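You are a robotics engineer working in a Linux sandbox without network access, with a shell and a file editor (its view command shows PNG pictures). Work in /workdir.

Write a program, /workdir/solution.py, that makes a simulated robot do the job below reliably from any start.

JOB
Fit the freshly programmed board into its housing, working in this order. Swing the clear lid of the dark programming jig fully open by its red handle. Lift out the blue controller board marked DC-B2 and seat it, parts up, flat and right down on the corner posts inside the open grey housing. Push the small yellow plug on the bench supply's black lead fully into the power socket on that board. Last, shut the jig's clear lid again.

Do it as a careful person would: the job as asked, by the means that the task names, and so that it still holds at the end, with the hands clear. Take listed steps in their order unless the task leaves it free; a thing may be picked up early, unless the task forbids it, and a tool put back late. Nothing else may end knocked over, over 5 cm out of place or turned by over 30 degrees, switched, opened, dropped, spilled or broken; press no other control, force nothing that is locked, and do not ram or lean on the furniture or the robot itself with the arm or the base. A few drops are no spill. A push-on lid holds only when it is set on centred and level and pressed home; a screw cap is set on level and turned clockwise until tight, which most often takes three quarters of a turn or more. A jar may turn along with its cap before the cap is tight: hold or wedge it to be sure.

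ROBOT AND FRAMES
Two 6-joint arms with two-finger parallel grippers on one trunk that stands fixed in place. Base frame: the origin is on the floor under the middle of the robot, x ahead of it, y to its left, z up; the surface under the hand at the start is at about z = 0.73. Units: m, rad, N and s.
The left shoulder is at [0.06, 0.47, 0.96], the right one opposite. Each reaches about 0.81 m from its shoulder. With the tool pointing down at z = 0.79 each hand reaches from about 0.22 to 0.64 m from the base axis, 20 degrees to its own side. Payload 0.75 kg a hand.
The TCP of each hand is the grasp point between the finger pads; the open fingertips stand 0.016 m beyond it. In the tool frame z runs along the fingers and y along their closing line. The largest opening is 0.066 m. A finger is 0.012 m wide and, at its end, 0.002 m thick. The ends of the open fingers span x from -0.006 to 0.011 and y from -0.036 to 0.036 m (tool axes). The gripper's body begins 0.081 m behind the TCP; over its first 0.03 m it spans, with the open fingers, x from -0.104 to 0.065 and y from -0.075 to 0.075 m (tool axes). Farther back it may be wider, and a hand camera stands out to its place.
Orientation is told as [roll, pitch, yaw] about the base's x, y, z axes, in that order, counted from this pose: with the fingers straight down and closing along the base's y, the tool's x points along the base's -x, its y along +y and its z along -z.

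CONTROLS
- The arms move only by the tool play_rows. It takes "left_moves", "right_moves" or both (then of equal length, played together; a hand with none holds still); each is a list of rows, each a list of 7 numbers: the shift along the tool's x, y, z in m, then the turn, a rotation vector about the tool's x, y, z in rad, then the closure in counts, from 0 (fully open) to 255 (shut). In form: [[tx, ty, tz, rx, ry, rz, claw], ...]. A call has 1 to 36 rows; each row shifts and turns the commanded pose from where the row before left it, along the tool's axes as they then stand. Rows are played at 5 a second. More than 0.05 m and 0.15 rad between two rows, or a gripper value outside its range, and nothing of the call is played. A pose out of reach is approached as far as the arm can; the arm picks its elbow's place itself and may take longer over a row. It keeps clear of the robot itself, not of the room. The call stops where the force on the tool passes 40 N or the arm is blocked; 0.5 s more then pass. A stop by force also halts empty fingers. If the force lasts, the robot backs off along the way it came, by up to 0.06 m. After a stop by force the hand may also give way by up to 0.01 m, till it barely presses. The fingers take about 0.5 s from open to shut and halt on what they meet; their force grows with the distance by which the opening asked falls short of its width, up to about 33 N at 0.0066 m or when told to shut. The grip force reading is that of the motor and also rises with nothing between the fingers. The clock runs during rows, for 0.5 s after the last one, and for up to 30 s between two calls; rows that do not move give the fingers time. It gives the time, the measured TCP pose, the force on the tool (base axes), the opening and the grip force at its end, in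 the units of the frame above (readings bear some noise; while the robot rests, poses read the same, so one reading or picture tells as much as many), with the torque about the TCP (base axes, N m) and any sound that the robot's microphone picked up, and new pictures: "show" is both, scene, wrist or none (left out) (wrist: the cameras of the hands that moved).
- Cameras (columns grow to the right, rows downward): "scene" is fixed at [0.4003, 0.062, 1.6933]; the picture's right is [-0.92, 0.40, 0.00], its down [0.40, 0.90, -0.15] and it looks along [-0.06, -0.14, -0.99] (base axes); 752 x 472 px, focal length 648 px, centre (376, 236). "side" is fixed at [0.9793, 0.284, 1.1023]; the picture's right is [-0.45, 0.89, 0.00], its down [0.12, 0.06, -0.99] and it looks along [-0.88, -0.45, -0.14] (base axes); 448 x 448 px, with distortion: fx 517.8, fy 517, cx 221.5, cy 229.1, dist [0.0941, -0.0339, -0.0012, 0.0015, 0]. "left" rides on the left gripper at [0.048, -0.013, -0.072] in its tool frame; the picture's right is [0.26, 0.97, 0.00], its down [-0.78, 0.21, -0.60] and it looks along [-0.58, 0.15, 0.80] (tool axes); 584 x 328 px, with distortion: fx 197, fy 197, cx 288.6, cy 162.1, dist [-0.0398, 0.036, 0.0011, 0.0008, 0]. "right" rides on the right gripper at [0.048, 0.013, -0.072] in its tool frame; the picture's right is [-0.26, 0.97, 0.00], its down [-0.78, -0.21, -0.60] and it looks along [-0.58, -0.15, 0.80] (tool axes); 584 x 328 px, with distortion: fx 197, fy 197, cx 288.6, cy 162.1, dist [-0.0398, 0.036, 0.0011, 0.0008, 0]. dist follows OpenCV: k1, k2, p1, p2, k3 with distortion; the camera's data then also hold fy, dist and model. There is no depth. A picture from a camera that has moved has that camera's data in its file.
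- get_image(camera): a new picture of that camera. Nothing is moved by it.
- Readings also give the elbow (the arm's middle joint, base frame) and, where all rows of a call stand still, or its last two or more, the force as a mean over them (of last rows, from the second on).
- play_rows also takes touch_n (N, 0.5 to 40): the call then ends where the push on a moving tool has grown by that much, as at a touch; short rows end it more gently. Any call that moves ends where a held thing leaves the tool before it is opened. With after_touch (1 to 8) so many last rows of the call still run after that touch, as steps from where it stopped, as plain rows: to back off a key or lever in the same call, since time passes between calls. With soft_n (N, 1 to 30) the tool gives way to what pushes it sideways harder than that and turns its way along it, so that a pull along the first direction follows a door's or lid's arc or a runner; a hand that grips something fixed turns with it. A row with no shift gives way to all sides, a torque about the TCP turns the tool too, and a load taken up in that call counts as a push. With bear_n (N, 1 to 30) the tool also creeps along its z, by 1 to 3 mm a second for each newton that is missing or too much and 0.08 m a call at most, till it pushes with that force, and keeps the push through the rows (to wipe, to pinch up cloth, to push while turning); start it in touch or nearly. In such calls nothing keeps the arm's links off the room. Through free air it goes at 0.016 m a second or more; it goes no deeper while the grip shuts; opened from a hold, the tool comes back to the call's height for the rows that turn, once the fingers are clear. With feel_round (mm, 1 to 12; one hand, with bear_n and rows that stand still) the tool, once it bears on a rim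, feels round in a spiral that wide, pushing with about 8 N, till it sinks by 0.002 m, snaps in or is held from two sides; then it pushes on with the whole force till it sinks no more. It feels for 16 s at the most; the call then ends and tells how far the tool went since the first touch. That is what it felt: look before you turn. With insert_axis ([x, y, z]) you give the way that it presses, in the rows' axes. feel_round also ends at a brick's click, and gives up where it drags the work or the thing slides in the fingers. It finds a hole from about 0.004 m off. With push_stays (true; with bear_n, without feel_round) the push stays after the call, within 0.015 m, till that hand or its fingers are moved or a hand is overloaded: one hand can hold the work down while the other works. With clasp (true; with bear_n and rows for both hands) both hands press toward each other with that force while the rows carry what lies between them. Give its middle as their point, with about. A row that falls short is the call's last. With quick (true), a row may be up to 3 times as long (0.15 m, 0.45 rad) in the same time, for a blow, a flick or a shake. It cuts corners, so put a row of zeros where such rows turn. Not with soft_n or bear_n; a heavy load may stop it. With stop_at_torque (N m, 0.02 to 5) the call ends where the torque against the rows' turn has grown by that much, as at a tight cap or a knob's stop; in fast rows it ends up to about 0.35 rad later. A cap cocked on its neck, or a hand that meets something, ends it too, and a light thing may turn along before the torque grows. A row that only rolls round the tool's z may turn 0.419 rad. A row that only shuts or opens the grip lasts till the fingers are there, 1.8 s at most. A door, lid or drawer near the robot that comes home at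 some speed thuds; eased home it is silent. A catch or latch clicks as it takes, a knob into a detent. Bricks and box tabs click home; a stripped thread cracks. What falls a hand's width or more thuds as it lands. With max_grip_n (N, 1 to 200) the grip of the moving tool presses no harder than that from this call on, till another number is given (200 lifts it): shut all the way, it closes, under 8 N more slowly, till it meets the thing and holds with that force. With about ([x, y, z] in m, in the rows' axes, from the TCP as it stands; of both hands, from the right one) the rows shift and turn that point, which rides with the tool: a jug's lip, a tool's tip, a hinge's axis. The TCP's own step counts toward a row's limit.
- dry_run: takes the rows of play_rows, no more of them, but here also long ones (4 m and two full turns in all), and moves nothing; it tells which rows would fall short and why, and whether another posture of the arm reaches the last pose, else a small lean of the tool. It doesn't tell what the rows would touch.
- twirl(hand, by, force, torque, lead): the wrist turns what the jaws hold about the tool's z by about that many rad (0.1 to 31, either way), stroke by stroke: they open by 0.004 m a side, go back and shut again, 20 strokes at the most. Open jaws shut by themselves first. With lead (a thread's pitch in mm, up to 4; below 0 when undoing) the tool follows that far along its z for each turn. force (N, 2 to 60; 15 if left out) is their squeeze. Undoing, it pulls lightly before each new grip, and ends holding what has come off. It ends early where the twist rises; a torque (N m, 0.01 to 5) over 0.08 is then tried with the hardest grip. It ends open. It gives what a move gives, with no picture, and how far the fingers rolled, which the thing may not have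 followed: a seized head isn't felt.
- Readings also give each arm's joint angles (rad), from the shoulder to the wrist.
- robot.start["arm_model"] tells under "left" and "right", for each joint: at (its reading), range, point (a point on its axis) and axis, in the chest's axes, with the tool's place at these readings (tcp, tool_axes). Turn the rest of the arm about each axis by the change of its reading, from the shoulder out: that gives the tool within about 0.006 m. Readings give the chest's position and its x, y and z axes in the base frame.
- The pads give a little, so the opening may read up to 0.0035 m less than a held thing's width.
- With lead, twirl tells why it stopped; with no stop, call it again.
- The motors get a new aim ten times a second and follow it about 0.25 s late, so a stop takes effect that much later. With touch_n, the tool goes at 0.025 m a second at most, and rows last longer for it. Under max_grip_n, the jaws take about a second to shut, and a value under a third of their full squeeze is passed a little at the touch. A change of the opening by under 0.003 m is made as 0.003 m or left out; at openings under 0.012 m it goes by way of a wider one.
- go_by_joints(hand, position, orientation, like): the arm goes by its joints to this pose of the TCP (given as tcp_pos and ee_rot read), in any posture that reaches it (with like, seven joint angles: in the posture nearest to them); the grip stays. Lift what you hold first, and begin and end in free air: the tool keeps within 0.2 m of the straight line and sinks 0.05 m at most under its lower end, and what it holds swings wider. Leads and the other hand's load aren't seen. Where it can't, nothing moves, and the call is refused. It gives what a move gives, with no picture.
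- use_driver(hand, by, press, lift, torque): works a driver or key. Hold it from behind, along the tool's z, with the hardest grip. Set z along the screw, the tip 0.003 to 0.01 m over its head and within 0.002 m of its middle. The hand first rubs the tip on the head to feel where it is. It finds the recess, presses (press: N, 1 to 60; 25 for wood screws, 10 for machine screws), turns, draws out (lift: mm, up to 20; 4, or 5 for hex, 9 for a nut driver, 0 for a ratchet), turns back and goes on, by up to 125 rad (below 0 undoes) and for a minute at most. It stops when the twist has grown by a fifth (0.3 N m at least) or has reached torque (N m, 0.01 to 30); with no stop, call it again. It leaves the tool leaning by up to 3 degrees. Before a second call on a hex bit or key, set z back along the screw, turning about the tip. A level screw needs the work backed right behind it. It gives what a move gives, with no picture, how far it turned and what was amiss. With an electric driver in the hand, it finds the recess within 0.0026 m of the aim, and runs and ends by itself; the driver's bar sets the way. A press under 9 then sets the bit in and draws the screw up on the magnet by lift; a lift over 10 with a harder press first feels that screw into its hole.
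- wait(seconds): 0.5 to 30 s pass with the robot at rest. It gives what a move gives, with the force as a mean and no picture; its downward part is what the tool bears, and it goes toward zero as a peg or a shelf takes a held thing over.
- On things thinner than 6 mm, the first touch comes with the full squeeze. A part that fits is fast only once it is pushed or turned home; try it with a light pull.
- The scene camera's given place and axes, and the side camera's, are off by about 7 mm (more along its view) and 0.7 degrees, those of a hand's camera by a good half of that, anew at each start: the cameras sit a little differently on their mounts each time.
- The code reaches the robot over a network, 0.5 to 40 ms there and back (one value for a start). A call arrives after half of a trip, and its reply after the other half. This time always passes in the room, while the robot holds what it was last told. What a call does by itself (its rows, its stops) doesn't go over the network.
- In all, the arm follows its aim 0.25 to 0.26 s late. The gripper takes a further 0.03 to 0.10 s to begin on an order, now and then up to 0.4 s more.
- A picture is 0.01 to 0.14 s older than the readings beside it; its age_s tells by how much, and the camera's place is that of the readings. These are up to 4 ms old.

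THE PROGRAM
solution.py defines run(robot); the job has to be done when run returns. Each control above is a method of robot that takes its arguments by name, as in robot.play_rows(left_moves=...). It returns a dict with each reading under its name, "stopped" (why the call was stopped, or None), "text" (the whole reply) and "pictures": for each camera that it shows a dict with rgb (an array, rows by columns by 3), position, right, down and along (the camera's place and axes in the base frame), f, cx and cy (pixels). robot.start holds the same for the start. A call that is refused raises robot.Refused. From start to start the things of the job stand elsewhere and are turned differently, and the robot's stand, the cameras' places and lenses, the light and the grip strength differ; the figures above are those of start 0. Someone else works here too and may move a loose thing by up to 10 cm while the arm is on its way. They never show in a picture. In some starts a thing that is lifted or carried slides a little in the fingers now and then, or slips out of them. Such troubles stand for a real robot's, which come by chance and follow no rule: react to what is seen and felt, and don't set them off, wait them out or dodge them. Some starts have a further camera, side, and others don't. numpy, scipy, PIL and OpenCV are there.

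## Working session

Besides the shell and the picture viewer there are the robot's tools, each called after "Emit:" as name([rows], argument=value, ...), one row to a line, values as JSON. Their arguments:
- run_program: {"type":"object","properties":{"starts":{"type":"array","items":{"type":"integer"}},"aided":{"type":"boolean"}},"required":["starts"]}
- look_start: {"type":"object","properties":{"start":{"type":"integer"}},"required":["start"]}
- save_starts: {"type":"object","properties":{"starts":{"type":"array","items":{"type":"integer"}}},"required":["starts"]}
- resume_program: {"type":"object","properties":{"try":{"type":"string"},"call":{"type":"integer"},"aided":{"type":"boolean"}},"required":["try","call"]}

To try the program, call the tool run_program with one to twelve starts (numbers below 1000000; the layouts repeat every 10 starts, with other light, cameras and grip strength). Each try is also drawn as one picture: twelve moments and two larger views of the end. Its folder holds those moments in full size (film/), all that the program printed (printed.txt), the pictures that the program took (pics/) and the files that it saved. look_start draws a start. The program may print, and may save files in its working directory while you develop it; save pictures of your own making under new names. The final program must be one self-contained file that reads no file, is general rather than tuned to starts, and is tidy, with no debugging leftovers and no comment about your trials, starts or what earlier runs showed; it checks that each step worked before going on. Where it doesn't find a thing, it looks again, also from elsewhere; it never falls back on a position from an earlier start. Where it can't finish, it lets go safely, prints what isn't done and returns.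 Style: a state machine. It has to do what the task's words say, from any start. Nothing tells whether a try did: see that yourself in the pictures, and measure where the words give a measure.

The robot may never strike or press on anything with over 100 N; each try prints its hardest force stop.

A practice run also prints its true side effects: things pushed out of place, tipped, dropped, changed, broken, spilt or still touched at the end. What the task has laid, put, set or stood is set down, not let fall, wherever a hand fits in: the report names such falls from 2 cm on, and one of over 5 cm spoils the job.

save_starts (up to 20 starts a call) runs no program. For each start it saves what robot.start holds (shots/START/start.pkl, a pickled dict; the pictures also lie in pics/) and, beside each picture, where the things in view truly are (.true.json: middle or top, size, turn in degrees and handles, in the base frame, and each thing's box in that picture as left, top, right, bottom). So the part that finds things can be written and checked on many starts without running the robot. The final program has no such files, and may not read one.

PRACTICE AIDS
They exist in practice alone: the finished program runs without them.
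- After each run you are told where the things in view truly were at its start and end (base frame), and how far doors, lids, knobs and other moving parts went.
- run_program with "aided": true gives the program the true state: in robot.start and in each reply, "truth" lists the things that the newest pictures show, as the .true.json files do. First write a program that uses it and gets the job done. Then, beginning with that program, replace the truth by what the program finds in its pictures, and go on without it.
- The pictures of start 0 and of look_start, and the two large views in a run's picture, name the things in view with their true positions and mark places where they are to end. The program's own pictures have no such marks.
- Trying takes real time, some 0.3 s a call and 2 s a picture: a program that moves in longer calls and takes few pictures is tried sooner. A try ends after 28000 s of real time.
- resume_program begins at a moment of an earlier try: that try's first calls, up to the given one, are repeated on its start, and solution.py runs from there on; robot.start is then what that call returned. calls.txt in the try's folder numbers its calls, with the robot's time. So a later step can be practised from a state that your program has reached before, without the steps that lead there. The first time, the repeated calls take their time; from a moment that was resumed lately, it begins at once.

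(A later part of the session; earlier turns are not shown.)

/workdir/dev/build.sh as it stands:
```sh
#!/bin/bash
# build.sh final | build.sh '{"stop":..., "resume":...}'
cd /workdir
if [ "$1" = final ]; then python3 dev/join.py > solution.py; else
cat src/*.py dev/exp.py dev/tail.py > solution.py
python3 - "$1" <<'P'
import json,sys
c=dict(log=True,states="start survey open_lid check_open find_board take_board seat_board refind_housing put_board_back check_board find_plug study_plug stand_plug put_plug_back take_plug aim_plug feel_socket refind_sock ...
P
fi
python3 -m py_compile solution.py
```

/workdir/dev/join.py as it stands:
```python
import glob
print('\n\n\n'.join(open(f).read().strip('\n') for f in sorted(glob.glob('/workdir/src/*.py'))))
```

Emit:
run_program(starts=[200,201,202,203,204,205,206,207,208,209], aided=false)

```text
start 200: the program ran to its end; ended at 385 s after 190 calls; force stops 0; side effects: none; picture: runs/036_start200/film.png
truly, at the start (base frame, m): programming jig lid middle [0.487, 0.036, 0.843], turned to -0.0 degrees (shut 0.0, open 95.0); controller board middle [0.484, 0.039, 0.823], turned -135.0 degrees; controller housing top [0.375, -0.12, 0.741], turned -135.0 degrees; supply lead plug middle [0.441, -0.17, 0.748], turned -67.0 degrees; programming jig power button middle [0.367, 0.038, 0.758], slid to -0.0 (shut 0.0, open 0.002); firmware dial middle [0.396, 0.078, 0.76], turned to 0.0 degrees (shut 0.0, open 90.0); controller housing middle [0.375, -0.12, 0.746], turned -135.0 degrees; jig test key middle [0.45, 0.121, 0.75], slid to -0.0 (shut 0.0, open 0.002); memory chip middle [0.365, -0.314, 0.734], turned -138.0 degrees; programming jig middle [0.491, 0.032, 0.788], turned -135.0 degrees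; jig program key middle [0.477, 0.148, 0.75], slid to -0.0 (shut 0.0, open 0.002); memory chip middle [0.333, -0.346, 0.734], turned -135.0 degrees; programming jig plug middle [0.558, -0.163, 0.751], turned -135.0 degrees; programming jig cord middle [0.537, -0.094, 0.746]; memory chip middle [0.301, -0.378, 0.734], turned -132.0 degrees; housing cover middle [0.12, -0.262, 0.734], turned -135.0 degrees
truly, at the end (base frame, m): programming jig lid middle [0.487, 0.037, 0.843], turned to -0.0 degrees (shut 0.0, open 95.0); controller board middle [0.376, -0.116, 0.747], turned -135.0 degrees; controller housing top [0.376, -0.118, 0.741], turned -135.0 degrees; supply lead plug middle [0.399, -0.096, 0.772], turned -77.0 degrees; memory chip middle [0.301, -0.378, 0.734], turned -132.0 degrees; memory chip middle [0.333, -0.346, 0.734], turned -135.0 degrees; memory chip middle [0.365, -0.314, 0.734], turned -138.0 degrees; chip erase key middle [0.448, -0.479, 0.762], slid to -0.0 (shut 0.0, open 0.002); chip write key middle [0.473, -0.453, 0.762], slid to -0.0 (shut 0.0, open 0.002); terminal screwdriver middle [0.409, -0.381, 0.738], turned -140.0 degrees; lithium cell middle [0.218, -0.464, 0.739], turned -133.0 degrees; chip socket lever middle [0.51, -0.547, 0.814], turned to 85.0 degrees (shut 0.0, open 85.0); lithium cell middle [0.25, -0.496, 0.739], turned -135.0 degrees; lithium cell middle [0.183, -0.428, 0.739], turned -131.0 degrees; charger start key middle [0.358, -0.569, 0.76], slid to -0.0 (shut 0.0, open 0.002); chip socket jaw middle [0.502, -0.516, 0.77], slid to 0.0034 (shut 0.0, open 0.003)
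truly, parts that move: programming jig lid turns from 0 (shut) to 95 (open) degrees: -0 at the start, -0 to 95 on the way, -0 at the end; programming jig power button slides from 0 (shut) to 2 (open) mm: -0 at the start, -0 to -0 on the way, -0 at the end; firmware dial turns from 0 (shut) to 90 (open) degrees: 0 at the start, 0 to 0 on the way, 0 at the end; jig test key slides from 0 (shut) to 2 (open) mm: -0 at the start, -0 to -0 on the way, -0 at the end; jig program key slides from 0 (shut) to 2 (open) mm: -0 at the start, -0 to -0 on the way, -0 at the end; chip erase key slides from 0 (shut) to 2 (open) mm: -0 at the start, -0 to -0 on the way, -0 at the end; chip write key slides from 0 (shut) to 2 (open) mm: -0 at the start, -0 to -0 on the way, -0 at the end; charger start key slides from 0 (shut) to 2 (open) mm: -0 at the start, -0 to -0 on the way, -0 at the end

start 201: the program ran to its end; ended at 318 s after 157 calls; force stops 0; side effects: none; picture: runs/036_start201/film.png
truly, at the start (base frame, m): programming jig lid middle [0.522, 0.072, 0.843], turned to -0.0 degrees (shut 0.0, open 95.0); controller board middle [0.52, 0.074, 0.823], turned -135.0 degrees; controller housing top [0.41, -0.085, 0.741], turned -135.0 degrees; supply lead plug middle [0.443, -0.199, 0.748], turned 125.0 degrees; programming jig power button middle [0.403, 0.074, 0.758], slid to -0.0 (shut 0.0, open 0.002); firmware dial middle [0.431, 0.114, 0.76], turned to 0.0 degrees (shut 0.0, open 90.0); jig test key middle [0.485, 0.157, 0.75], slid to -0.0 (shut 0.0, open 0.002); programming jig middle [0.527, 0.067, 0.788], turned -135.0 degrees; controller housing middle [0.41, -0.085, 0.746], turned -135.0 degrees; jig program key middle [0.512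, 0.183, 0.75], slid to -0.0 (shut 0.0, open 0.002); housing cover middle [0.156, -0.226, 0.734], turned -135.0 degrees
truly, at the end (base frame, m): programming jig lid middle [0.522, 0.072, 0.843], turned to -0.0 degrees (shut 0.0, open 95.0); controller board middle [0.409, -0.083, 0.747], turned -135.0 degrees; controller housing top [0.41, -0.084, 0.741], turned -134.0 degrees; supply lead plug middle [0.432, -0.063, 0.772], turned 85.0 degrees; memory chip middle [0.337, -0.342, 0.734], turned -132.0 degrees; lithium cell middle [0.254, -0.428, 0.739], turned -133.0 degrees; lithium cell middle [0.218, -0.393, 0.739], turned -131.0 degrees; memory chip middle [0.368, -0.31, 0.734], turned -135.0 degrees; lithium cell middle [0.286, -0.46, 0.739], turned -135.0 degrees; memory chip middle [0.4, -0.279, 0.734], turned -138.0 degrees; chip erase key middle [0.483, -0.443, 0.762], slid to -0.0 (shut 0.0, open 0.002); charger start key middle [0.393, -0.533, 0.76], slid to -0.0 (shut 0.0, open 0.002); terminal screwdriver middle [0.444, -0.346, 0.738], turned -140.0 degrees; chip write key middle [0.508, -0.418, 0.762], slid to -0.0 (shut 0.0, open 0.002); charger storage key middle [0.358, -0.569, 0.76], slid to -0.0 (shut 0.0, open 0.002); housing cover middle [0.156, -0.226, 0.734], turned -135.0 degrees
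truly, parts that move: programming jig lid turns from 0 (shut) to 95 (open) degrees: -0 at the start, -0 to 95 on the way, -0 at the end; programming jig power button slides from 0 (shut) to 2 (open) mm: -0 at the start, -0 to -0 on the way, -0 at the end; firmware dial turns from 0 (shut) to 90 (open) degrees: 0 at the start, 0 to 0 on the way, 0 at the end; jig test key slides from 0 (shut) to 2 (open) mm: -0 at the start, -0 to -0 on the way, -0 at the end; jig program key slides from 0 (shut) to 2 (open) mm: -0 at the start, -0 to -0 on the way, -0 at the end; chip erase key slides from 0 (shut) to 2 (open) mm: -0 at the start, -0 to -0 on the way, -0 at the end; charger start key slides from 0 (shut) to 2 (open) mm: -0 at the start, -0 to -0 on the way, -0 at the end; chip write key slides from 0 (shut) to 2 (open) mm: -0 at the start, -0 to -0 on the way, -0 at the end

start 202: the program ran to its end; ended at 304 s after 152 calls; force stops 0; side effects: none; picture: runs/036_start202/film.png
truly, at the start (base frame, m): programming jig lid middle [0.522, 0.072, 0.843], turned to -0.0 degrees (shut 0.0, open 95.0); controller board middle [0.52, 0.074, 0.823], turned -135.0 degrees; controller housing top [0.41, -0.085, 0.741], turned -135.0 degrees; supply lead plug middle [0.542, -0.17, 0.748], turned -1.0 degrees; firmware dial middle [0.431, 0.114, 0.76], turned to 0.0 degrees (shut 0.0, open 90.0); programming jig power button middle [0.403, 0.074, 0.758], slid to -0.0 (shut 0.0, open 0.002); controller housing middle [0.41, -0.085, 0.746], turned -135.0 degrees; jig test key middle [0.485, 0.157, 0.75], slid to -0.0 (shut 0.0, open 0.002); housing cover middle [0.156, -0.226, 0.734], turned -135.0 degrees; jig program key middle [0.512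, 0.183, 0.75], slid to -0.0 (shut 0.0, open 0.002); programming jig middle [0.527, 0.067, 0.788], turned -135.0 degrees; memory chip middle [0.4, -0.279, 0.734], turned -138.0 degrees; memory chip middle [0.368, -0.31, 0.734], turned -135.0 degrees; memory chip middle [0.337, -0.342, 0.734], turned -132.0 degrees; lithium cell middle [0.218, -0.393, 0.739], turned -131.0 degrees
truly, at the end (base frame, m): programming jig lid middle [0.522, 0.073, 0.843], turned to -0.0 degrees (shut 0.0, open 95.0); controller board middle [0.413, -0.082, 0.747], turned -135.0 degrees; controller housing top [0.412, -0.084, 0.741], turned -135.0 degrees; supply lead plug middle [0.435, -0.062, 0.772], turned -32.0 degrees; memory chip middle [0.337, -0.342, 0.734], turned -132.0 degrees; lithium cell middle [0.254, -0.428, 0.739], turned -133.0 degrees; memory chip middle [0.368, -0.31, 0.734], turned -135.0 degrees; lithium cell middle [0.218, -0.393, 0.739], turned -131.0 degrees; lithium cell middle [0.286, -0.46, 0.739], turned -135.0 degrees; memory chip middle [0.4, -0.279, 0.734], turned -138.0 degrees; chip erase key middle [0.483, -0.443, 0.762], slid to -0.0 (shut 0.0, open 0.002); charger start key middle [0.393, -0.533, 0.76], slid to -0.0 (shut 0.0, open 0.002); chip write key middle [0.508, -0.418, 0.762], slid to -0.0 (shut 0.0, open 0.002); terminal screwdriver middle [0.444, -0.346, 0.738], turned -140.0 degrees; charger storage key middle [0.358, -0.569, 0.76], slid to -0.0 (shut 0.0, open 0.002); chip socket lever middle [0.546, -0.512, 0.814], turned to 85.0 degrees (shut 0.0, open 85.0)
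truly, parts that move: programming jig lid turns from 0 (shut) to 95 (open) degrees: -0 at the start, -0 to 95 on the way, -0 at the end; firmware dial turns from 0 (shut) to 90 (open) degrees: 0 at the start, 0 to 0 on the way, 0 at the end; programming jig power button slides from 0 (shut) to 2 (open) mm: -0 at the start, -0 to -0 on the way, -0 at the end; jig test key slides from 0 (shut) to 2 (open) mm: -0 at the start, -0 to -0 on the way, -0 at the end; jig program key slides from 0 (shut) to 2 (open) mm: -0 at the start, -0 to -0 on the way, -0 at the end; chip erase key slides from 0 (shut) to 2 (open) mm: -0 at the start, -0 to -0 on the way, -0 at the end; charger start key slides from 0 (shut) to 2 (open) mm: -0 at the start, -0 to -0 on the way, -0 at the end; chip write key slides from 0 (shut) to 2 (open) mm: -0 at the start, -0 to -0 on the way, -0 at the end

start 203: the program ran to its end; ended at 397 s after 193 calls; force stops 0; side effects: none; picture: runs/036_start203/film.png
truly, at the start (base frame, m): programming jig lid middle [0.452, 0.001, 0.843], turned to -0.0 degrees (shut 0.0, open 95.0); controller board middle [0.449, 0.004, 0.823], turned -135.0 degrees; controller housing top [0.339, -0.156, 0.741], turned -135.0 degrees; supply lead plug middle [0.44, -0.271, 0.748], turned -122.0 degrees; firmware dial middle [0.36, 0.043, 0.76], turned to 0.0 degrees (shut 0.0, open 90.0); programming jig power button middle [0.332, 0.003, 0.758], slid to -0.0 (shut 0.0, open 0.002); jig test key middle [0.415, 0.086, 0.75], slid to -0.0 (shut 0.0, open 0.002); jig program key middle [0.442, 0.113, 0.75], slid to -0.0 (shut 0.0, open 0.002); programming jig middle [0.456, -0.004, 0.788], turned -135.0 degrees; controller housing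 middle [0.339, -0.156, 0.746], turned -135.0 degrees; memory chip middle [0.33, -0.349, 0.734], turned -138.0 degrees; programming jig plug middle [0.523, -0.198, 0.751], turned -135.0 degrees; programming jig cord middle [0.501, -0.129, 0.746]; memory chip middle [0.298, -0.381, 0.734], turned -135.0 degrees
truly, at the end (base frame, m): programming jig lid middle [0.451, 0.003, 0.843], turned to -0.0 degrees (shut 0.0, open 95.0); controller board middle [0.339, -0.155, 0.747], turned -135.0 degrees; controller housing top [0.339, -0.155, 0.741], turned -135.0 degrees; supply lead plug middle [0.361, -0.135, 0.772], turned 172.0 degrees; memory chip middle [0.298, -0.381, 0.734], turned -135.0 degrees; memory chip middle [0.33, -0.349, 0.734], turned -138.0 degrees; memory chip middle [0.266, -0.413, 0.734], turned -132.0 degrees; terminal screwdriver middle [0.373, -0.416, 0.738], turned -140.0 degrees; chip write key middle [0.438, -0.489, 0.762], slid to -0.0 (shut 0.0, open 0.002); chip erase key middle [0.412, -0.514, 0.762], slid to -0.0 (shut 0.0, open 0.002); chip socket lever middle [0.475, -0.583, 0.814], turned to 85.0 degrees (shut 0.0, open 85.0); lithium cell middle [0.183, -0.499, 0.739], turned -133.0 degrees; lithium cell middle [0.215, -0.531, 0.739], turned -135.0 degrees; controller housing middle [0.339, -0.155, 0.746], turned -135.0 degrees; charger start key middle [0.322, -0.604, 0.76], slid to -0.0 (shut 0.0, open 0.002); chip programmer middle [0.46, -0.551, 0.75], turned -135.0 degrees
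truly, parts that move: programming jig lid turns from 0 (shut) to 95 (open) degrees: -0 at the start, -0 to 95 on the way, -0 at the end; firmware dial turns from 0 (shut) to 90 (open) degrees: 0 at the start, 0 to 0 on the way, 0 at the end; programming jig power button slides from 0 (shut) to 2 (open) mm: -0 at the start, -0 to -0 on the way, -0 at the end; jig test key slides from 0 (shut) to 2 (open) mm: -0 at the start, -0 to -0 on the way, -0 at the end; jig program key slides from 0 (shut) to 2 (open) mm: -0 at the start, -0 to -0 on the way, -0 at the end; chip write key slides from 0 (shut) to 2 (open) mm: -0 at the start, -0 to -0 on the way, -0 at the end; chip erase key slides from 0 (shut) to 2 (open) mm: -0 at the start, -0 to -0 on the way, -0 at the end; chip socket lever turns from 0 (shut) to 85 (open) degrees: 85 at the start, 85 to 85 on the way, 85 at the end

start 204: the program ran to its end; ended at 304 s after 154 calls; force stops 0; side effects: none; picture: runs/036_start204/film.png
truly, at the start (base frame, m): programming jig lid middle [0.487, 0.036, 0.843], turned to -0.0 degrees (shut 0.0, open 95.0); controller board middle [0.484, 0.039, 0.823], turned -135.0 degrees; controller housing top [0.375, -0.12, 0.741], turned -135.0 degrees; supply lead plug middle [0.434, -0.291, 0.748], turned -3.0 degrees; programming jig power button middle [0.367, 0.039, 0.758], slid to -0.0 (shut 0.0, open 0.002); firmware dial middle [0.395, 0.078, 0.76], turned to 0.0 degrees (shut 0.0, open 90.0); controller housing middle [0.375, -0.12, 0.746], turned -135.0 degrees; jig test key middle [0.45, 0.121, 0.75], slid to -0.0 (shut 0.0, open 0.002); programming jig middle [0.491, 0.032, 0.788], turned -135.0 degrees; housing cover middle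 [0.12, -0.262, 0.734], turned -135.0 degrees; memory chip middle [0.365, -0.314, 0.734], turned -138.0 degrees; memory chip middle [0.333, -0.346, 0.734], turned -135.0 degrees; programming jig cord middle [0.537, -0.094, 0.746]; programming jig plug middle [0.558, -0.163, 0.751], turned -135.0 degrees; memory chip middle [0.301, -0.378, 0.734], turned -132.0 degrees
truly, at the end (base frame, m): programming jig lid middle [0.487, 0.038, 0.843], turned to -0.0 degrees (shut 0.0, open 95.0); controller board middle [0.377, -0.118, 0.747], turned -136.0 degrees; controller housing top [0.375, -0.119, 0.741], turned -136.0 degrees; supply lead plug middle [0.4, -0.099, 0.772], turned -43.0 degrees; memory chip middle [0.333, -0.346, 0.734], turned -135.0 degrees; memory chip middle [0.301, -0.378, 0.734], turned -132.0 degrees; memory chip middle [0.365, -0.314, 0.734], turned -138.0 degrees; terminal screwdriver middle [0.409, -0.381, 0.738], turned -140.0 degrees; lithium cell middle [0.219, -0.464, 0.739], turned -133.0 degrees; lithium cell middle [0.183, -0.428, 0.739], turned -131.0 degrees; chip erase key middle [0.448, -0.479, 0.762], slid to -0.0 (shut 0.0, open 0.002); chip write key middle [0.473, -0.453, 0.762], slid to -0.0 (shut 0.0, open 0.002); lithium cell middle [0.251, -0.496, 0.739], turned -135.0 degrees; chip socket lever middle [0.51, -0.547, 0.814], turned to 85.0 degrees (shut 0.0, open 85.0); charger start key middle [0.358, -0.568, 0.76], slid to -0.0 (shut 0.0, open 0.002); housing cover middle [0.12, -0.262, 0.734], turned -135.0 degrees
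truly, parts that move: programming jig lid turns from 0 (shut) to 95 (open) degrees: -0 at the start, -0 to 95 on the way, -0 at the end; programming jig power button slides from 0 (shut) to 2 (open) mm: -0 at the start, -0 to -0 on the way, -0 at the end; firmware dial turns from 0 (shut) to 90 (open) degrees: 0 at the start, 0 to 0 on the way, 0 at the end; jig test key slides from 0 (shut) to 2 (open) mm: -0 at the start, -0 to -0 on the way, -0 at the end; chip erase key slides from 0 (shut) to 2 (open) mm: -0 at the start, -0 to -0 on the way, -0 at the end; chip write key slides from 0 (shut) to 2 (open) mm: -0 at the start, -0 to -0 on the way, -0 at the end; charger start key slides from 0 (shut) to 2 (open) mm: -0 at the start, -0 to -0 on the way, -0 at the end; chip socket jaw slides from 0 (shut) to 3 (open) mm: 3.4 at the start, 3.4 to 3.4 on the way, 3.4 at the end

start 205: the program ran to its end; ended at 350 s after 178 calls; force stops 0; side effects: none; picture: runs/036_start205/film.png
truly, at the start (base frame, m): programming jig lid middle [0.522, 0.072, 0.843], turned to -0.0 degrees (shut 0.0, open 95.0); controller board middle [0.52, 0.074, 0.823], turned -135.0 degrees; controller housing top [0.41, -0.085, 0.741], turned -135.0 degrees; supply lead plug middle [0.624, -0.174, 0.748], turned 128.0 degrees; firmware dial middle [0.431, 0.114, 0.76], turned to 0.0 degrees (shut 0.0, open 90.0); programming jig power button middle [0.403, 0.074, 0.758], slid to -0.0 (shut 0.0, open 0.002); controller housing middle [0.41, -0.085, 0.746], turned -135.0 degrees; jig test key middle [0.485, 0.157, 0.75], slid to -0.0 (shut 0.0, open 0.002); jig program key middle [0.512, 0.184, 0.75], slid to -0.0 (shut 0.0, open 0.002); programming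 jig middle [0.527, 0.067, 0.788], turned -135.0 degrees; housing cover middle [0.156, -0.226, 0.734], turned -135.0 degrees; memory chip middle [0.4, -0.279, 0.734], turned -138.0 degrees; memory chip middle [0.368, -0.31, 0.734], turned -135.0 degrees; memory chip middle [0.337, -0.342, 0.734], turned -132.0 degrees
truly, at the end (base frame, m): programming jig lid middle [0.522, 0.073, 0.843], turned to -0.0 degrees (shut 0.0, open 95.0); controller board middle [0.409, -0.083, 0.747], turned -134.0 degrees; controller housing top [0.409, -0.085, 0.741], turned -135.0 degrees; supply lead plug middle [0.431, -0.063, 0.772], turned 133.0 degrees; memory chip middle [0.337, -0.342, 0.734], turned -132.0 degrees; memory chip middle [0.368, -0.31, 0.734], turned -135.0 degrees; lithium cell middle [0.254, -0.428, 0.739], turned -133.0 degrees; lithium cell middle [0.219, -0.393, 0.739], turned -131.0 degrees; lithium cell middle [0.286, -0.46, 0.739], turned -135.0 degrees; memory chip middle [0.4, -0.279, 0.734], turned -138.0 degrees; chip erase key middle [0.483, -0.443, 0.762], slid to -0.0 (shut 0.0, open 0.002); terminal screwdriver middle [0.444, -0.345, 0.738], turned -140.0 degrees; charger start key middle [0.393, -0.533, 0.76], slid to -0.0 (shut 0.0, open 0.002); chip write key middle [0.508, -0.418, 0.762], slid to -0.0 (shut 0.0, open 0.002); charger storage key middle [0.358, -0.568, 0.76], slid to -0.0 (shut 0.0, open 0.002); housing cover middle [0.156, -0.226, 0.734], turned -135.0 degrees
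truly, parts that move: programming jig lid turns from 0 (shut) to 95 (open) degrees: -0 at the start, -0 to 95 on the way, -0 at the end; firmware dial turns from 0 (shut) to 90 (open) degrees: 0 at the start, 0 to 0 on the way, 0 at the end; programming jig power button slides from 0 (shut) to 2 (open) mm: -0 at the start, -0 to -0 on the way, -0 at the end; jig test key slides from 0 (shut) to 2 (open) mm: -0 at the start, -0 to -0 on the way, -0 at the end; jig program key slides from 0 (shut) to 2 (open) mm: -0 at the start, -0 to -0 on the way, -0 at the end; chip erase key slides from 0 (shut) to 2 (open) mm: -0 at the start, -0 to -0 on the way, -0 at the end; charger start key slides from 0 (shut) to 2 (open) mm: -0 at the start, -0 to -0 on the way, -0 at the end; chip write key slides from 0 (shut) to 2 (open) mm: -0 at the start, -0 to -0 on the way, -0 at the end

start 206: the program ran to its end; ended at 394 s after 203 calls; force stops 0; side effects: none; picture: runs/036_start206/film.png
truly, at the start (base frame, m): programming jig lid middle [0.558, 0.036, 0.843], turned to -0.0 degrees (shut 0.0, open 95.0); controller board middle [0.555, 0.039, 0.823], turned -135.0 degrees; controller housing top [0.446, -0.12, 0.741], turned -135.0 degrees; supply lead plug middle [0.558, -0.238, 0.748], turned -11.0 degrees; programming jig power button middle [0.438, 0.039, 0.758], slid to -0.0 (shut 0.0, open 0.002); firmware dial middle [0.466, 0.078, 0.76], turned to 0.0 degrees (shut 0.0, open 90.0); jig spring pins middle [0.555, 0.039, 0.813], slid to 0.0012 (shut 0.0, open 0.001); housing cover middle [0.191, -0.262, 0.734], turned -135.0 degrees; controller housing middle [0.446, -0.12, 0.746], turned -135.0 degrees; jig test key middle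 [0.521, 0.121, 0.75], slid to -0.0 (shut 0.0, open 0.002); programming jig middle [0.562, 0.032, 0.788], turned -135.0 degrees
truly, at the end (base frame, m): programming jig lid middle [0.558, 0.038, 0.843], turned to -0.0 degrees (shut 0.0, open 95.0); controller board middle [0.449, -0.119, 0.747], turned -135.0 degrees; controller housing top [0.447, -0.12, 0.741], turned -136.0 degrees; supply lead plug middle [0.472, -0.099, 0.772], turned -46.0 degrees; lithium cell middle [0.254, -0.428, 0.739], turned -131.0 degrees; memory chip middle [0.372, -0.378, 0.734], turned -132.0 degrees; lithium cell middle [0.289, -0.464, 0.739], turned -133.0 degrees; memory chip middle [0.404, -0.346, 0.734], turned -135.0 degrees; housing cover middle [0.191, -0.262, 0.734], turned -135.0 degrees; lithium cell middle [0.321, -0.496, 0.739], turned -135.0 degrees; memory chip middle [0.436, -0.314, 0.734], turned -138.0 degrees; terminal screwdriver middle [0.48, -0.381, 0.738], turned -140.0 degrees; key fob middle [0.173, -0.538, 0.733], turned -120.0 degrees; charger start key middle [0.429, -0.568, 0.76], slid to -0.0 (shut 0.0, open 0.002); chip erase key middle [0.518, -0.479, 0.762], slid to -0.0 (shut 0.0, open 0.002); chip write key middle [0.544, -0.453, 0.762], slid to -0.0 (shut 0.0, open 0.002)
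truly, parts that move: programming jig lid turns from 0 (shut) to 95 (open) degrees: -0 at the start, -0 to 95 on the way, -0 at the end; programming jig power button slides from 0 (shut) to 2 (open) mm: -0 at the start, -0 to -0 on the way, -0 at the end; firmware dial turns from 0 (shut) to 90 (open) degrees: 0 at the start, 0 to 0 on the way, 0 at the end; jig spring pins slides from 0 (shut) to 1 (open) mm: 1.2 at the start, -0 to 1.2 on the way, -0 at the end; jig test key slides from 0 (shut) to 2 (open) mm: -0 at the start, -0 to -0 on the way, -0 at the end; chip erase key slides from 0 (shut) to 2 (open) mm: -0 at the start, -0 to -0 on the way, -0 at the end; charger start key slides from 0 (shut) to 2 (open) mm: -0 at the start, -0 to -0 on the way, -0 at the end; chip write key slides from 0 (shut) to 2 (open) mm: -0 at the start, -0 to -0 on the way, -0 at the end

start 207: the program ran to its end; ended at 326 s after 163 calls; force stops 0; side effects: none; picture: runs/036_start207/film.png
truly, at the start (base frame, m): programming jig lid middle [0.522, 0.072, 0.843], turned to -0.0 degrees (shut 0.0, open 95.0); controller board middle [0.52, 0.074, 0.823], turned -135.0 degrees; controller housing top [0.41, -0.085, 0.741], turned -135.0 degrees; supply lead plug middle [0.548, -0.312, 0.748], turned -66.0 degrees; controller housing middle [0.41, -0.085, 0.746], turned -135.0 degrees; housing cover middle [0.156, -0.226, 0.734], turned -135.0 degrees; programming jig power button middle [0.403, 0.074, 0.758], slid to -0.0 (shut 0.0, open 0.002); memory chip middle [0.4, -0.279, 0.734], turned -138.0 degrees; memory chip middle [0.368, -0.31, 0.734], turned -135.0 degrees; memory chip middle [0.337, -0.342, 0.734], turned -132.0 degrees
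truly, at the end (base frame, m): programming jig lid middle [0.518, 0.073, 0.843], turned to -0.0 degrees (shut 0.0, open 95.0); controller board middle [0.411, -0.082, 0.747], turned -135.0 degrees; controller housing top [0.411, -0.083, 0.741], turned -135.0 degrees; supply lead plug middle [0.434, -0.063, 0.772], turned -79.0 degrees; memory chip middle [0.337, -0.342, 0.734], turned -132.0 degrees; lithium cell middle [0.254, -0.428, 0.739], turned -133.0 degrees; lithium cell middle [0.218, -0.393, 0.739], turned -131.0 degrees; lithium cell middle [0.286, -0.46, 0.739], turned -135.0 degrees; memory chip middle [0.368, -0.31, 0.734], turned -135.0 degrees; memory chip middle [0.4, -0.279, 0.734], turned -138.0 degrees; charger start key middle [0.393, -0.533, 0.76], slid to -0.0 (shut 0.0, open 0.002); chip erase key middle [0.483, -0.443, 0.762], slid to -0.0 (shut 0.0, open 0.002); terminal screwdriver middle [0.444, -0.346, 0.738], turned -140.0 degrees; charger storage key middle [0.358, -0.569, 0.76], slid to -0.0 (shut 0.0, open 0.002); chip write key middle [0.508, -0.418, 0.762], slid to -0.0 (shut 0.0, open 0.002); chip socket lever middle [0.546, -0.512, 0.814], turned to 85.0 degrees (shut 0.0, open 85.0)
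truly, parts that move: programming jig lid turns from 0 (shut) to 95 (open) degrees: -0 at the start, -0 to 95 on the way, -0 at the end; programming jig power button slides from 0 (shut) to 2 (open) mm: -0 at the start, -0 to -0 on the way, -0 at the end; firmware dial turns from 0 (shut) to 90 (open) degrees: 0 at the start, 0 to 0 on the way, 0 at the end; jig test key slides from 0 (shut) to 2 (open) mm: -0 at the start, -0 to -0 on the way, -0 at the end; jig program key slides from 0 (shut) to 2 (open) mm: -0 at the start, -0 to -0 on the way, -0 at the end; charger start key slides from 0 (shut) to 2 (open) mm: -0 at the start, -0 to -0 on the way, -0 at the end; chip erase key slides from 0 (shut) to 2 (open) mm: -0 at the start, -0 to -0 on the way, -0 at the end; chip write key slides from 0 (shut) to 2 (open) mm: -0 at the start, -0 to -0 on the way, -0 at the end

start 208: the program ran to its end; ended at 386 s after 189 calls; force stops 0; side effects: none; picture: runs/036_start208/film.png
truly, at the start (base frame, m): programming jig lid middle [0.487, 0.036, 0.843], turned to -0.0 degrees (shut 0.0, open 95.0); controller board middle [0.484, 0.039, 0.823], turned -135.0 degrees; controller housing top [0.375, -0.12, 0.741], turned -135.0 degrees; supply lead plug middle [0.417, -0.246, 0.748], turned -105.0 degrees; programming jig power button middle [0.367, 0.039, 0.758], slid to -0.0 (shut 0.0, open 0.002); firmware dial middle [0.395, 0.078, 0.76], turned to 0.0 degrees (shut 0.0, open 90.0); jig test key middle [0.45, 0.121, 0.75], slid to -0.0 (shut 0.0, open 0.002); controller housing middle [0.375, -0.12, 0.746], turned -135.0 degrees; programming jig middle [0.491, 0.032, 0.788], turned -135.0 degrees; jig program key middle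 [0.477, 0.148, 0.75], slid to -0.0 (shut 0.0, open 0.002); memory chip middle [0.365, -0.314, 0.734], turned -138.0 degrees; memory chip middle [0.333, -0.346, 0.734], turned -135.0 degrees; programming jig plug middle [0.558, -0.163, 0.751], turned -135.0 degrees; memory chip middle [0.301, -0.378, 0.734], turned -132.0 degrees; housing cover middle [0.12, -0.262, 0.734], turned -135.0 degrees; programming jig cord middle [0.536, -0.094, 0.745]
truly, at the end (base frame, m): programming jig lid middle [0.487, 0.038, 0.843], turned to -0.0 degrees (shut 0.0, open 95.0); controller board middle [0.377, -0.119, 0.747], turned -135.0 degrees; controller housing top [0.375, -0.12, 0.741], turned -135.0 degrees; supply lead plug middle [0.399, -0.099, 0.772], turned -74.0 degrees; memory chip middle [0.301, -0.378, 0.734], turned -132.0 degrees; memory chip middle [0.333, -0.346, 0.734], turned -135.0 degrees; memory chip middle [0.365, -0.314, 0.734], turned -138.0 degrees; lithium cell middle [0.183, -0.428, 0.739], turned -131.0 degrees; lithium cell middle [0.219, -0.464, 0.739], turned -133.0 degrees; terminal screwdriver middle [0.409, -0.381, 0.738], turned -140.0 degrees; lithium cell middle [0.251, -0.496, 0.739], turned -135.0 degrees; chip erase key middle [0.448, -0.479, 0.762], slid to -0.0 (shut 0.0, open 0.002); chip write key middle [0.473, -0.453, 0.762], slid to -0.0 (shut 0.0, open 0.002); charger start key middle [0.358, -0.568, 0.76], slid to -0.0 (shut 0.0, open 0.002); housing cover middle [0.12, -0.262, 0.734], turned -135.0 degrees; chip socket lever middle [0.51, -0.547, 0.814], turned to 85.0 degrees (shut 0.0, open 85.0)
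truly, parts that move: programming jig lid turns from 0 (shut) to 95 (open) degrees: -0 at the start, -0 to 95 on the way, -0 at the end; programming jig power button slides from 0 (shut) to 2 (open) mm: -0 at the start, -0 to -0 on the way, -0 at the end; firmware dial turns from 0 (shut) to 90 (open) degrees: 0 at the start, 0 to 0 on the way, 0 at the end; jig test key slides from 0 (shut) to 2 (open) mm: -0 at the start, -0 to -0 on the way, -0 at the end; jig program key slides from 0 (shut) to 2 (open) mm: -0 at the start, -0 to -0 on the way, -0 at the end; chip erase key slides from 0 (shut) to 2 (open) mm: -0 at the start, -0 to -0 on the way, -0 at the end; chip write key slides from 0 (shut) to 2 (open) mm: -0 at the start, -0 to -0 on the way, -0 at the end; chip socket lever turns from 0 (shut) to 85 (open) degrees: 85 at the start, 85 to 85 on the way, 85 at the end

start 209: the program ran to its end; ended at 335 s after 163 calls; force stops 0; side effects: none; picture: runs/036_start209/film.png
truly, at the start (base frame, m): programming jig lid middle [0.522, 0.072, 0.843], turned to -0.0 degrees (shut 0.0, open 95.0); controller board middle [0.52, 0.074, 0.823], turned -135.0 degrees; controller housing top [0.41, -0.085, 0.741], turned -135.0 degrees; supply lead plug middle [0.412, -0.236, 0.748], turned -61.0 degrees; programming jig power button middle [0.403, 0.074, 0.758], slid to -0.0 (shut 0.0, open 0.002); firmware dial middle [0.431, 0.114, 0.76], turned to 0.0 degrees (shut 0.0, open 90.0); controller housing middle [0.41, -0.085, 0.746], turned -135.0 degrees; housing cover middle [0.156, -0.226, 0.734], turned -135.0 degrees; jig test key middle [0.485, 0.157, 0.75], slid to -0.0 (shut 0.0, open 0.002); programming jig middle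 [0.527, 0.067, 0.788], turned -135.0 degrees; memory chip middle [0.4, -0.279, 0.734], turned -138.0 degrees; jig program key middle [0.512, 0.183, 0.75], slid to -0.0 (shut 0.0, open 0.002); memory chip middle [0.368, -0.31, 0.734], turned -135.0 degrees; memory chip middle [0.337, -0.342, 0.734], turned -132.0 degrees
truly, at the end (base frame, m): programming jig lid middle [0.523, 0.073, 0.843], turned to -0.0 degrees (shut 0.0, open 95.0); controller board middle [0.412, -0.081, 0.747], turned -135.0 degrees; controller housing top [0.412, -0.083, 0.741], turned -135.0 degrees; supply lead plug middle [0.435, -0.062, 0.772], turned -80.0 degrees; lithium cell middle [0.254, -0.428, 0.739], turned -133.0 degrees; memory chip middle [0.337, -0.342, 0.734], turned -132.0 degrees; lithium cell middle [0.218, -0.393, 0.739], turned -131.0 degrees; lithium cell middle [0.286, -0.46, 0.739], turned -135.0 degrees; memory chip middle [0.368, -0.31, 0.734], turned -135.0 degrees; charger start key middle [0.393, -0.533, 0.76], slid to -0.0 (shut 0.0, open 0.002); memory chip middle [0.4, -0.279, 0.734], turned -138.0 degrees; chip erase key middle [0.483, -0.443, 0.762], slid to -0.0 (shut 0.0, open 0.002); charger storage key middle [0.358, -0.569, 0.76], slid to -0.0 (shut 0.0, open 0.002); chip write key middle [0.508, -0.418, 0.762], slid to -0.0 (shut 0.0, open 0.002); terminal screwdriver middle [0.444, -0.346, 0.738], turned -140.0 degrees; chip socket lever middle [0.546, -0.512, 0.814], turned to 85.0 degrees (shut 0.0, open 85.0)
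truly, parts that move: programming jig lid turns from 0 (shut) to 95 (open) degrees: -0 at the start, -0 to 95 on the way, -0 at the end; programming jig power button slides from 0 (shut) to 2 (open) mm: -0 at the start, -0 to -0 on the way, -0 at the end; firmware dial turns from 0 (shut) to 90 (open) degrees: 0 at the start, 0 to 0 on the way, 0 at the end; jig test key slides from 0 (shut) to 2 (open) mm: -0 at the start, -0 to -0 on the way, -0 at the end; jig program key slides from 0 (shut) to 2 (open) mm: -0 at the start, -0 to -0 on the way, -0 at the end; chip erase key slides from 0 (shut) to 2 (open) mm: -0 at the start, -0 to -0 on the way, -0 at the end; charger start key slides from 0 (shut) to 2 (open) mm: -0 at the start, -0 to -0 on the way, -0 at the end; chip write key slides from 0 (shut) to 2 (open) mm: -0 at the start, -0 to -0 on the way, -0 at the end
```

```bash
cd /workdir; cp solution.py dev/final_036.py; ls runs/036_start200; head -5 runs/036_start200/calls.txt | cut -c1-250; for d in runs/036_*; do echo "$d: $(cat $d/printed.txt | head -3) $(grep -o -i 'snap\|click\|pop\|thud\|left the tool\|slipp[a-z]*\|stopped[^;]*' $d/calls.txt | tr '\n' ' ')"; done
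```

```text
calls.txt
film
film.png
pics
printed.txt
solution.py
1 3.2 s play_rows
2 5.9 s play_rows
3 6.0 s get_image
4 7.5 s get_image
5 15.6 s play_rows
runs/036_start200:  
runs/036_start201:  
runs/036_start202:  
runs/036_start203:  
runs/036_start204:  
runs/036_start205:  
runs/036_start206:  
runs/036_start207:  
runs/036_start208:  
runs/036_start209:  
```

View /workdir/runs/036_start205/film.png

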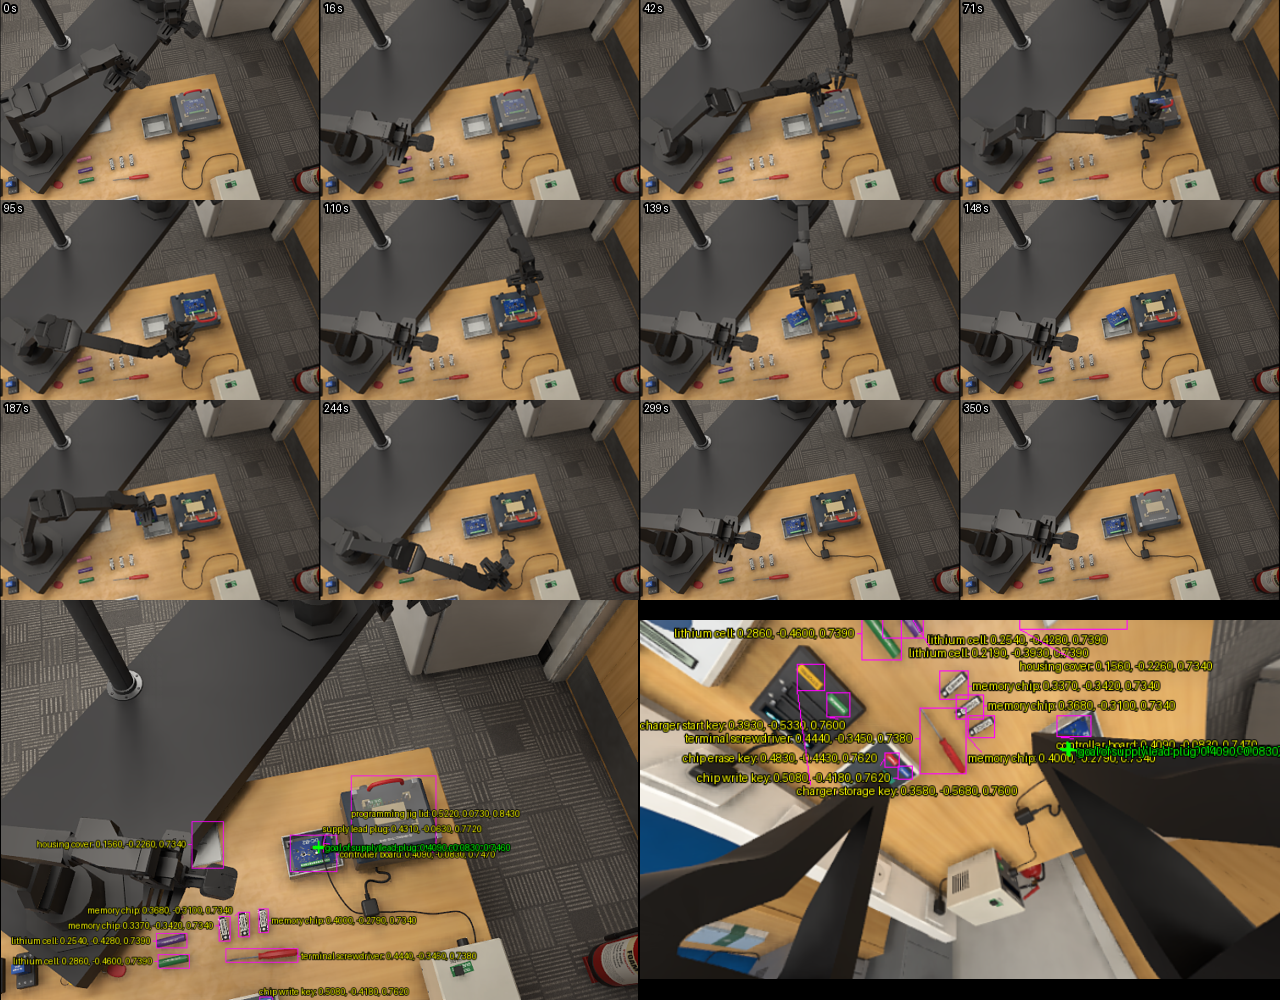

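```bash
cd /workdir && cat > dev/seq.sh <<'E'
#!/bin/bash
for d in /workdir/runs/$1_*; do echo "$(basename $d) $(ls $d/pics | grep png | sed 's/.*_//; s/.png//' | sed 's/scene/S/; s/left/l/; s/right/r/; s/side//' | tr -d '\n') $(cat $d/printed.txt)"; done
E
chmod +x dev/seq.sh; dev/seq.sh 036; dev/seq.sh 035
```

```text
036_start200 lrSSSllrrrSllrrrSSlllllllllllllSrrrrrrrrrrrrSrrrS 
036_start201 lrSSSllrrrSSlllllllllllllSrrrrrrrrrrrrSrrrS 
036_start202 lrSSSllrrrSSlllllllllllllSrrrrrrrrrrrrSrrrS 
036_start203 lrSSSllrrrSllrrrSSlllllllllllllSrrrrrrrrrrrrSrrrS 
036_start204 lrSSSllrrrSSlllllllllllllSrrrrrrrrrrrrSrrrS 
036_start205 lrSSSllrrrSSllllllSSSlrrrrrrrrrrrrSrrrrrrrrrrrrSrrrS 
036_start206 lrSSSllrrrSSlllllllllllllllllllllllllSrrrrrrrrrrrrSrSrrrS 
036_start207 lrSSSllrrrSSlllllllllllllSrrrrrrrrrrrrSrrrS 
036_start208 lrSSSllrrrSllrrrSSlllllllllllllSrrrrrrrrrrrrSrrrS 
036_start209 lrSSSllrrrSSlllllllllllllSrrrrrrrrrrrrSrrrS 
035_start113 lrSSSllrrrSSlllllllllllllrrrrrrrrrrrrSrrrrrrrrrrrrSrrrSS 
035_start115 lrSSSllrrrSSlllllllllllllSrrrrrrrrrrrrSrrrSS 
035_start116 lrSSSllrrrSSlllllllllllllSrrrrrrrrrrrrrrrrrrrrrrrrrrrrrrrrrrrrSrrrSS 
035_start125 lrSSSllrrrSSlllllllllllllSrrrrrrrrrrrrSrrrSS 
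```

```bash
cd /workdir && ls runs/036_start200/pics | grep png | head -22 | tr '\n' ' '; python3 - <<'E'
import cv2,glob,numpy as np
I=[]
for r in ('200','203','208'):
    fs=sorted(glob.glob(f'/workdir/runs/036_start{r}/pics/*.png'))
    fs=[f for f in fs if 'side' not in f]
    for f in fs[7:11]+fs[13:14]:
        a=cv2.imread(f)
        a=a[130:350,330:650] if 'scene' in f else cv2.resize(a,(392,220))
        cv2.putText(a,r+' '+f.split('/')[-1][:-4],(3,14),0,.5,(0,255,255),1); I.append(cv2.resize(a,(370,220)))
cv2.imwrite('/workdir/view/a.png',np.vstack([np.hstack(I[i:i+5]) for i in (0,5,10)]))
E
sed -n 15,48p runs/036_start200/calls.txt | tr '\n' ';' | sed 's/play_rows/p/g; s/get_image/IMG/g'
```

```text
000_left.png 000_right.png 000_scene.png 000_side.png 004_scene.png 005_scene.png 008_left.png 011_left.png 021_right.png 024_right.png 026_right.png 061_scene.png 064_left.png 067_left.png 075_right.png 077_right.png 080_right.png 100_scene.png 101_scene.png 103_left.png 104_left.png 109_left.png 15 35.4 s p;16 35.5 s IMG;17 38.9 s p;18 38.9 s IMG;19 41.9 s p;20 41.9 s IMG;21 44.9 s p;22 46.6 s p;23 49.4 s p;24 52.1 s p;25 55.0 s p;26 57.7 s p;27 60.5 s p;28 63.2 s p;29 65.9 s p;30 68.7 s p;31 71.4 s p;32 74.2 s p;33 76.9 s p;34 79.7 s p;35 81.2 s p;36 82.1 s p;37 83.9 s p;38 86.2 s p;39 87.1 s p;40 89.5 s p;41 96.0 s p;42 98.0 s p;43 101.7 s p;44 103.4 s p;45 103.5 s IMG;46 110.9 s p;47 110.9 s IMG;48 112.9 s p;
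```

View /workdir/view/a.png

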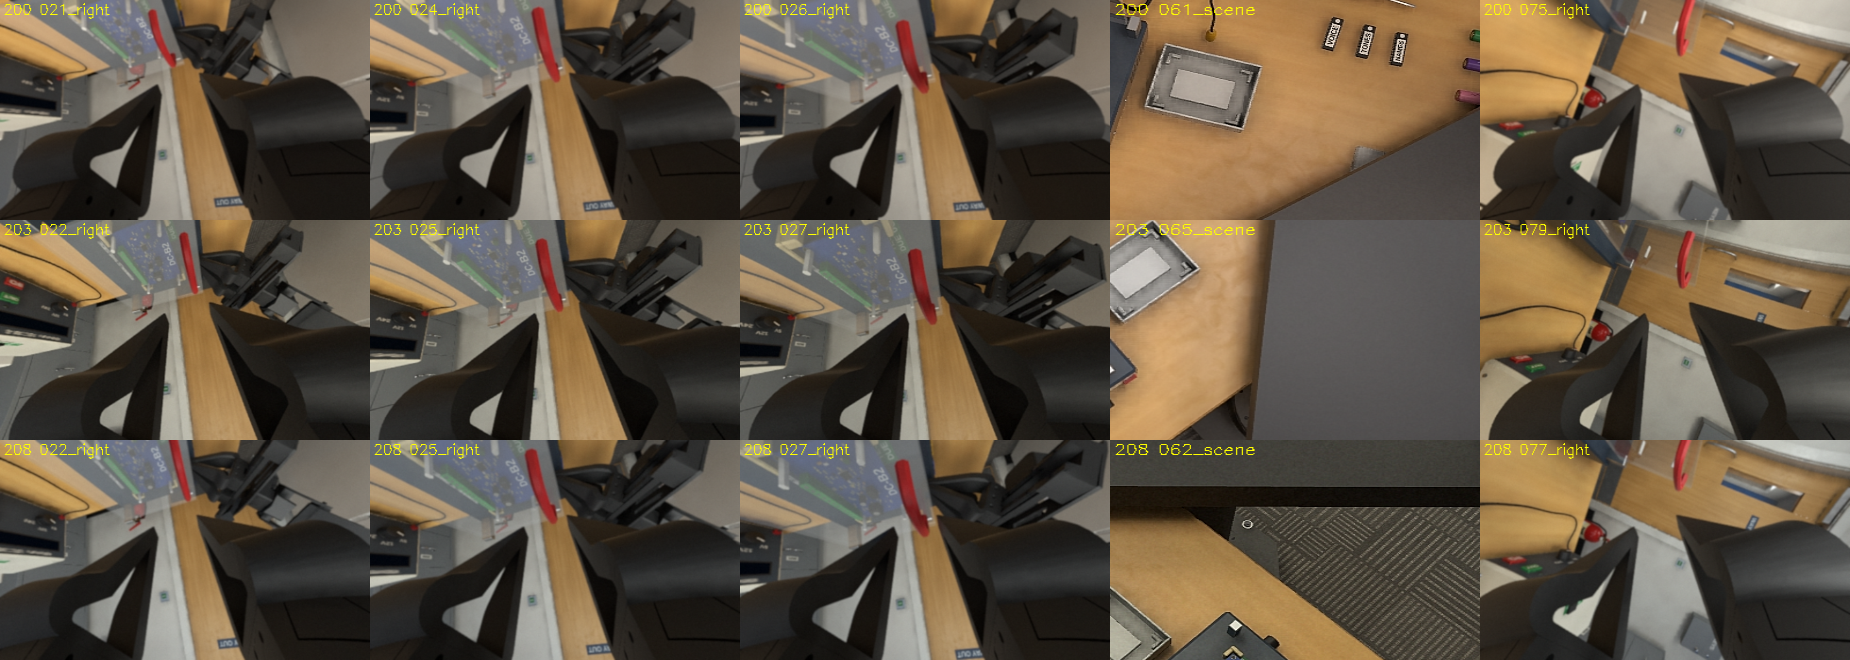

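```bash
cd /workdir && dev/build.sh '{"stop":"check_open"}'
```

```text
(no output)
```

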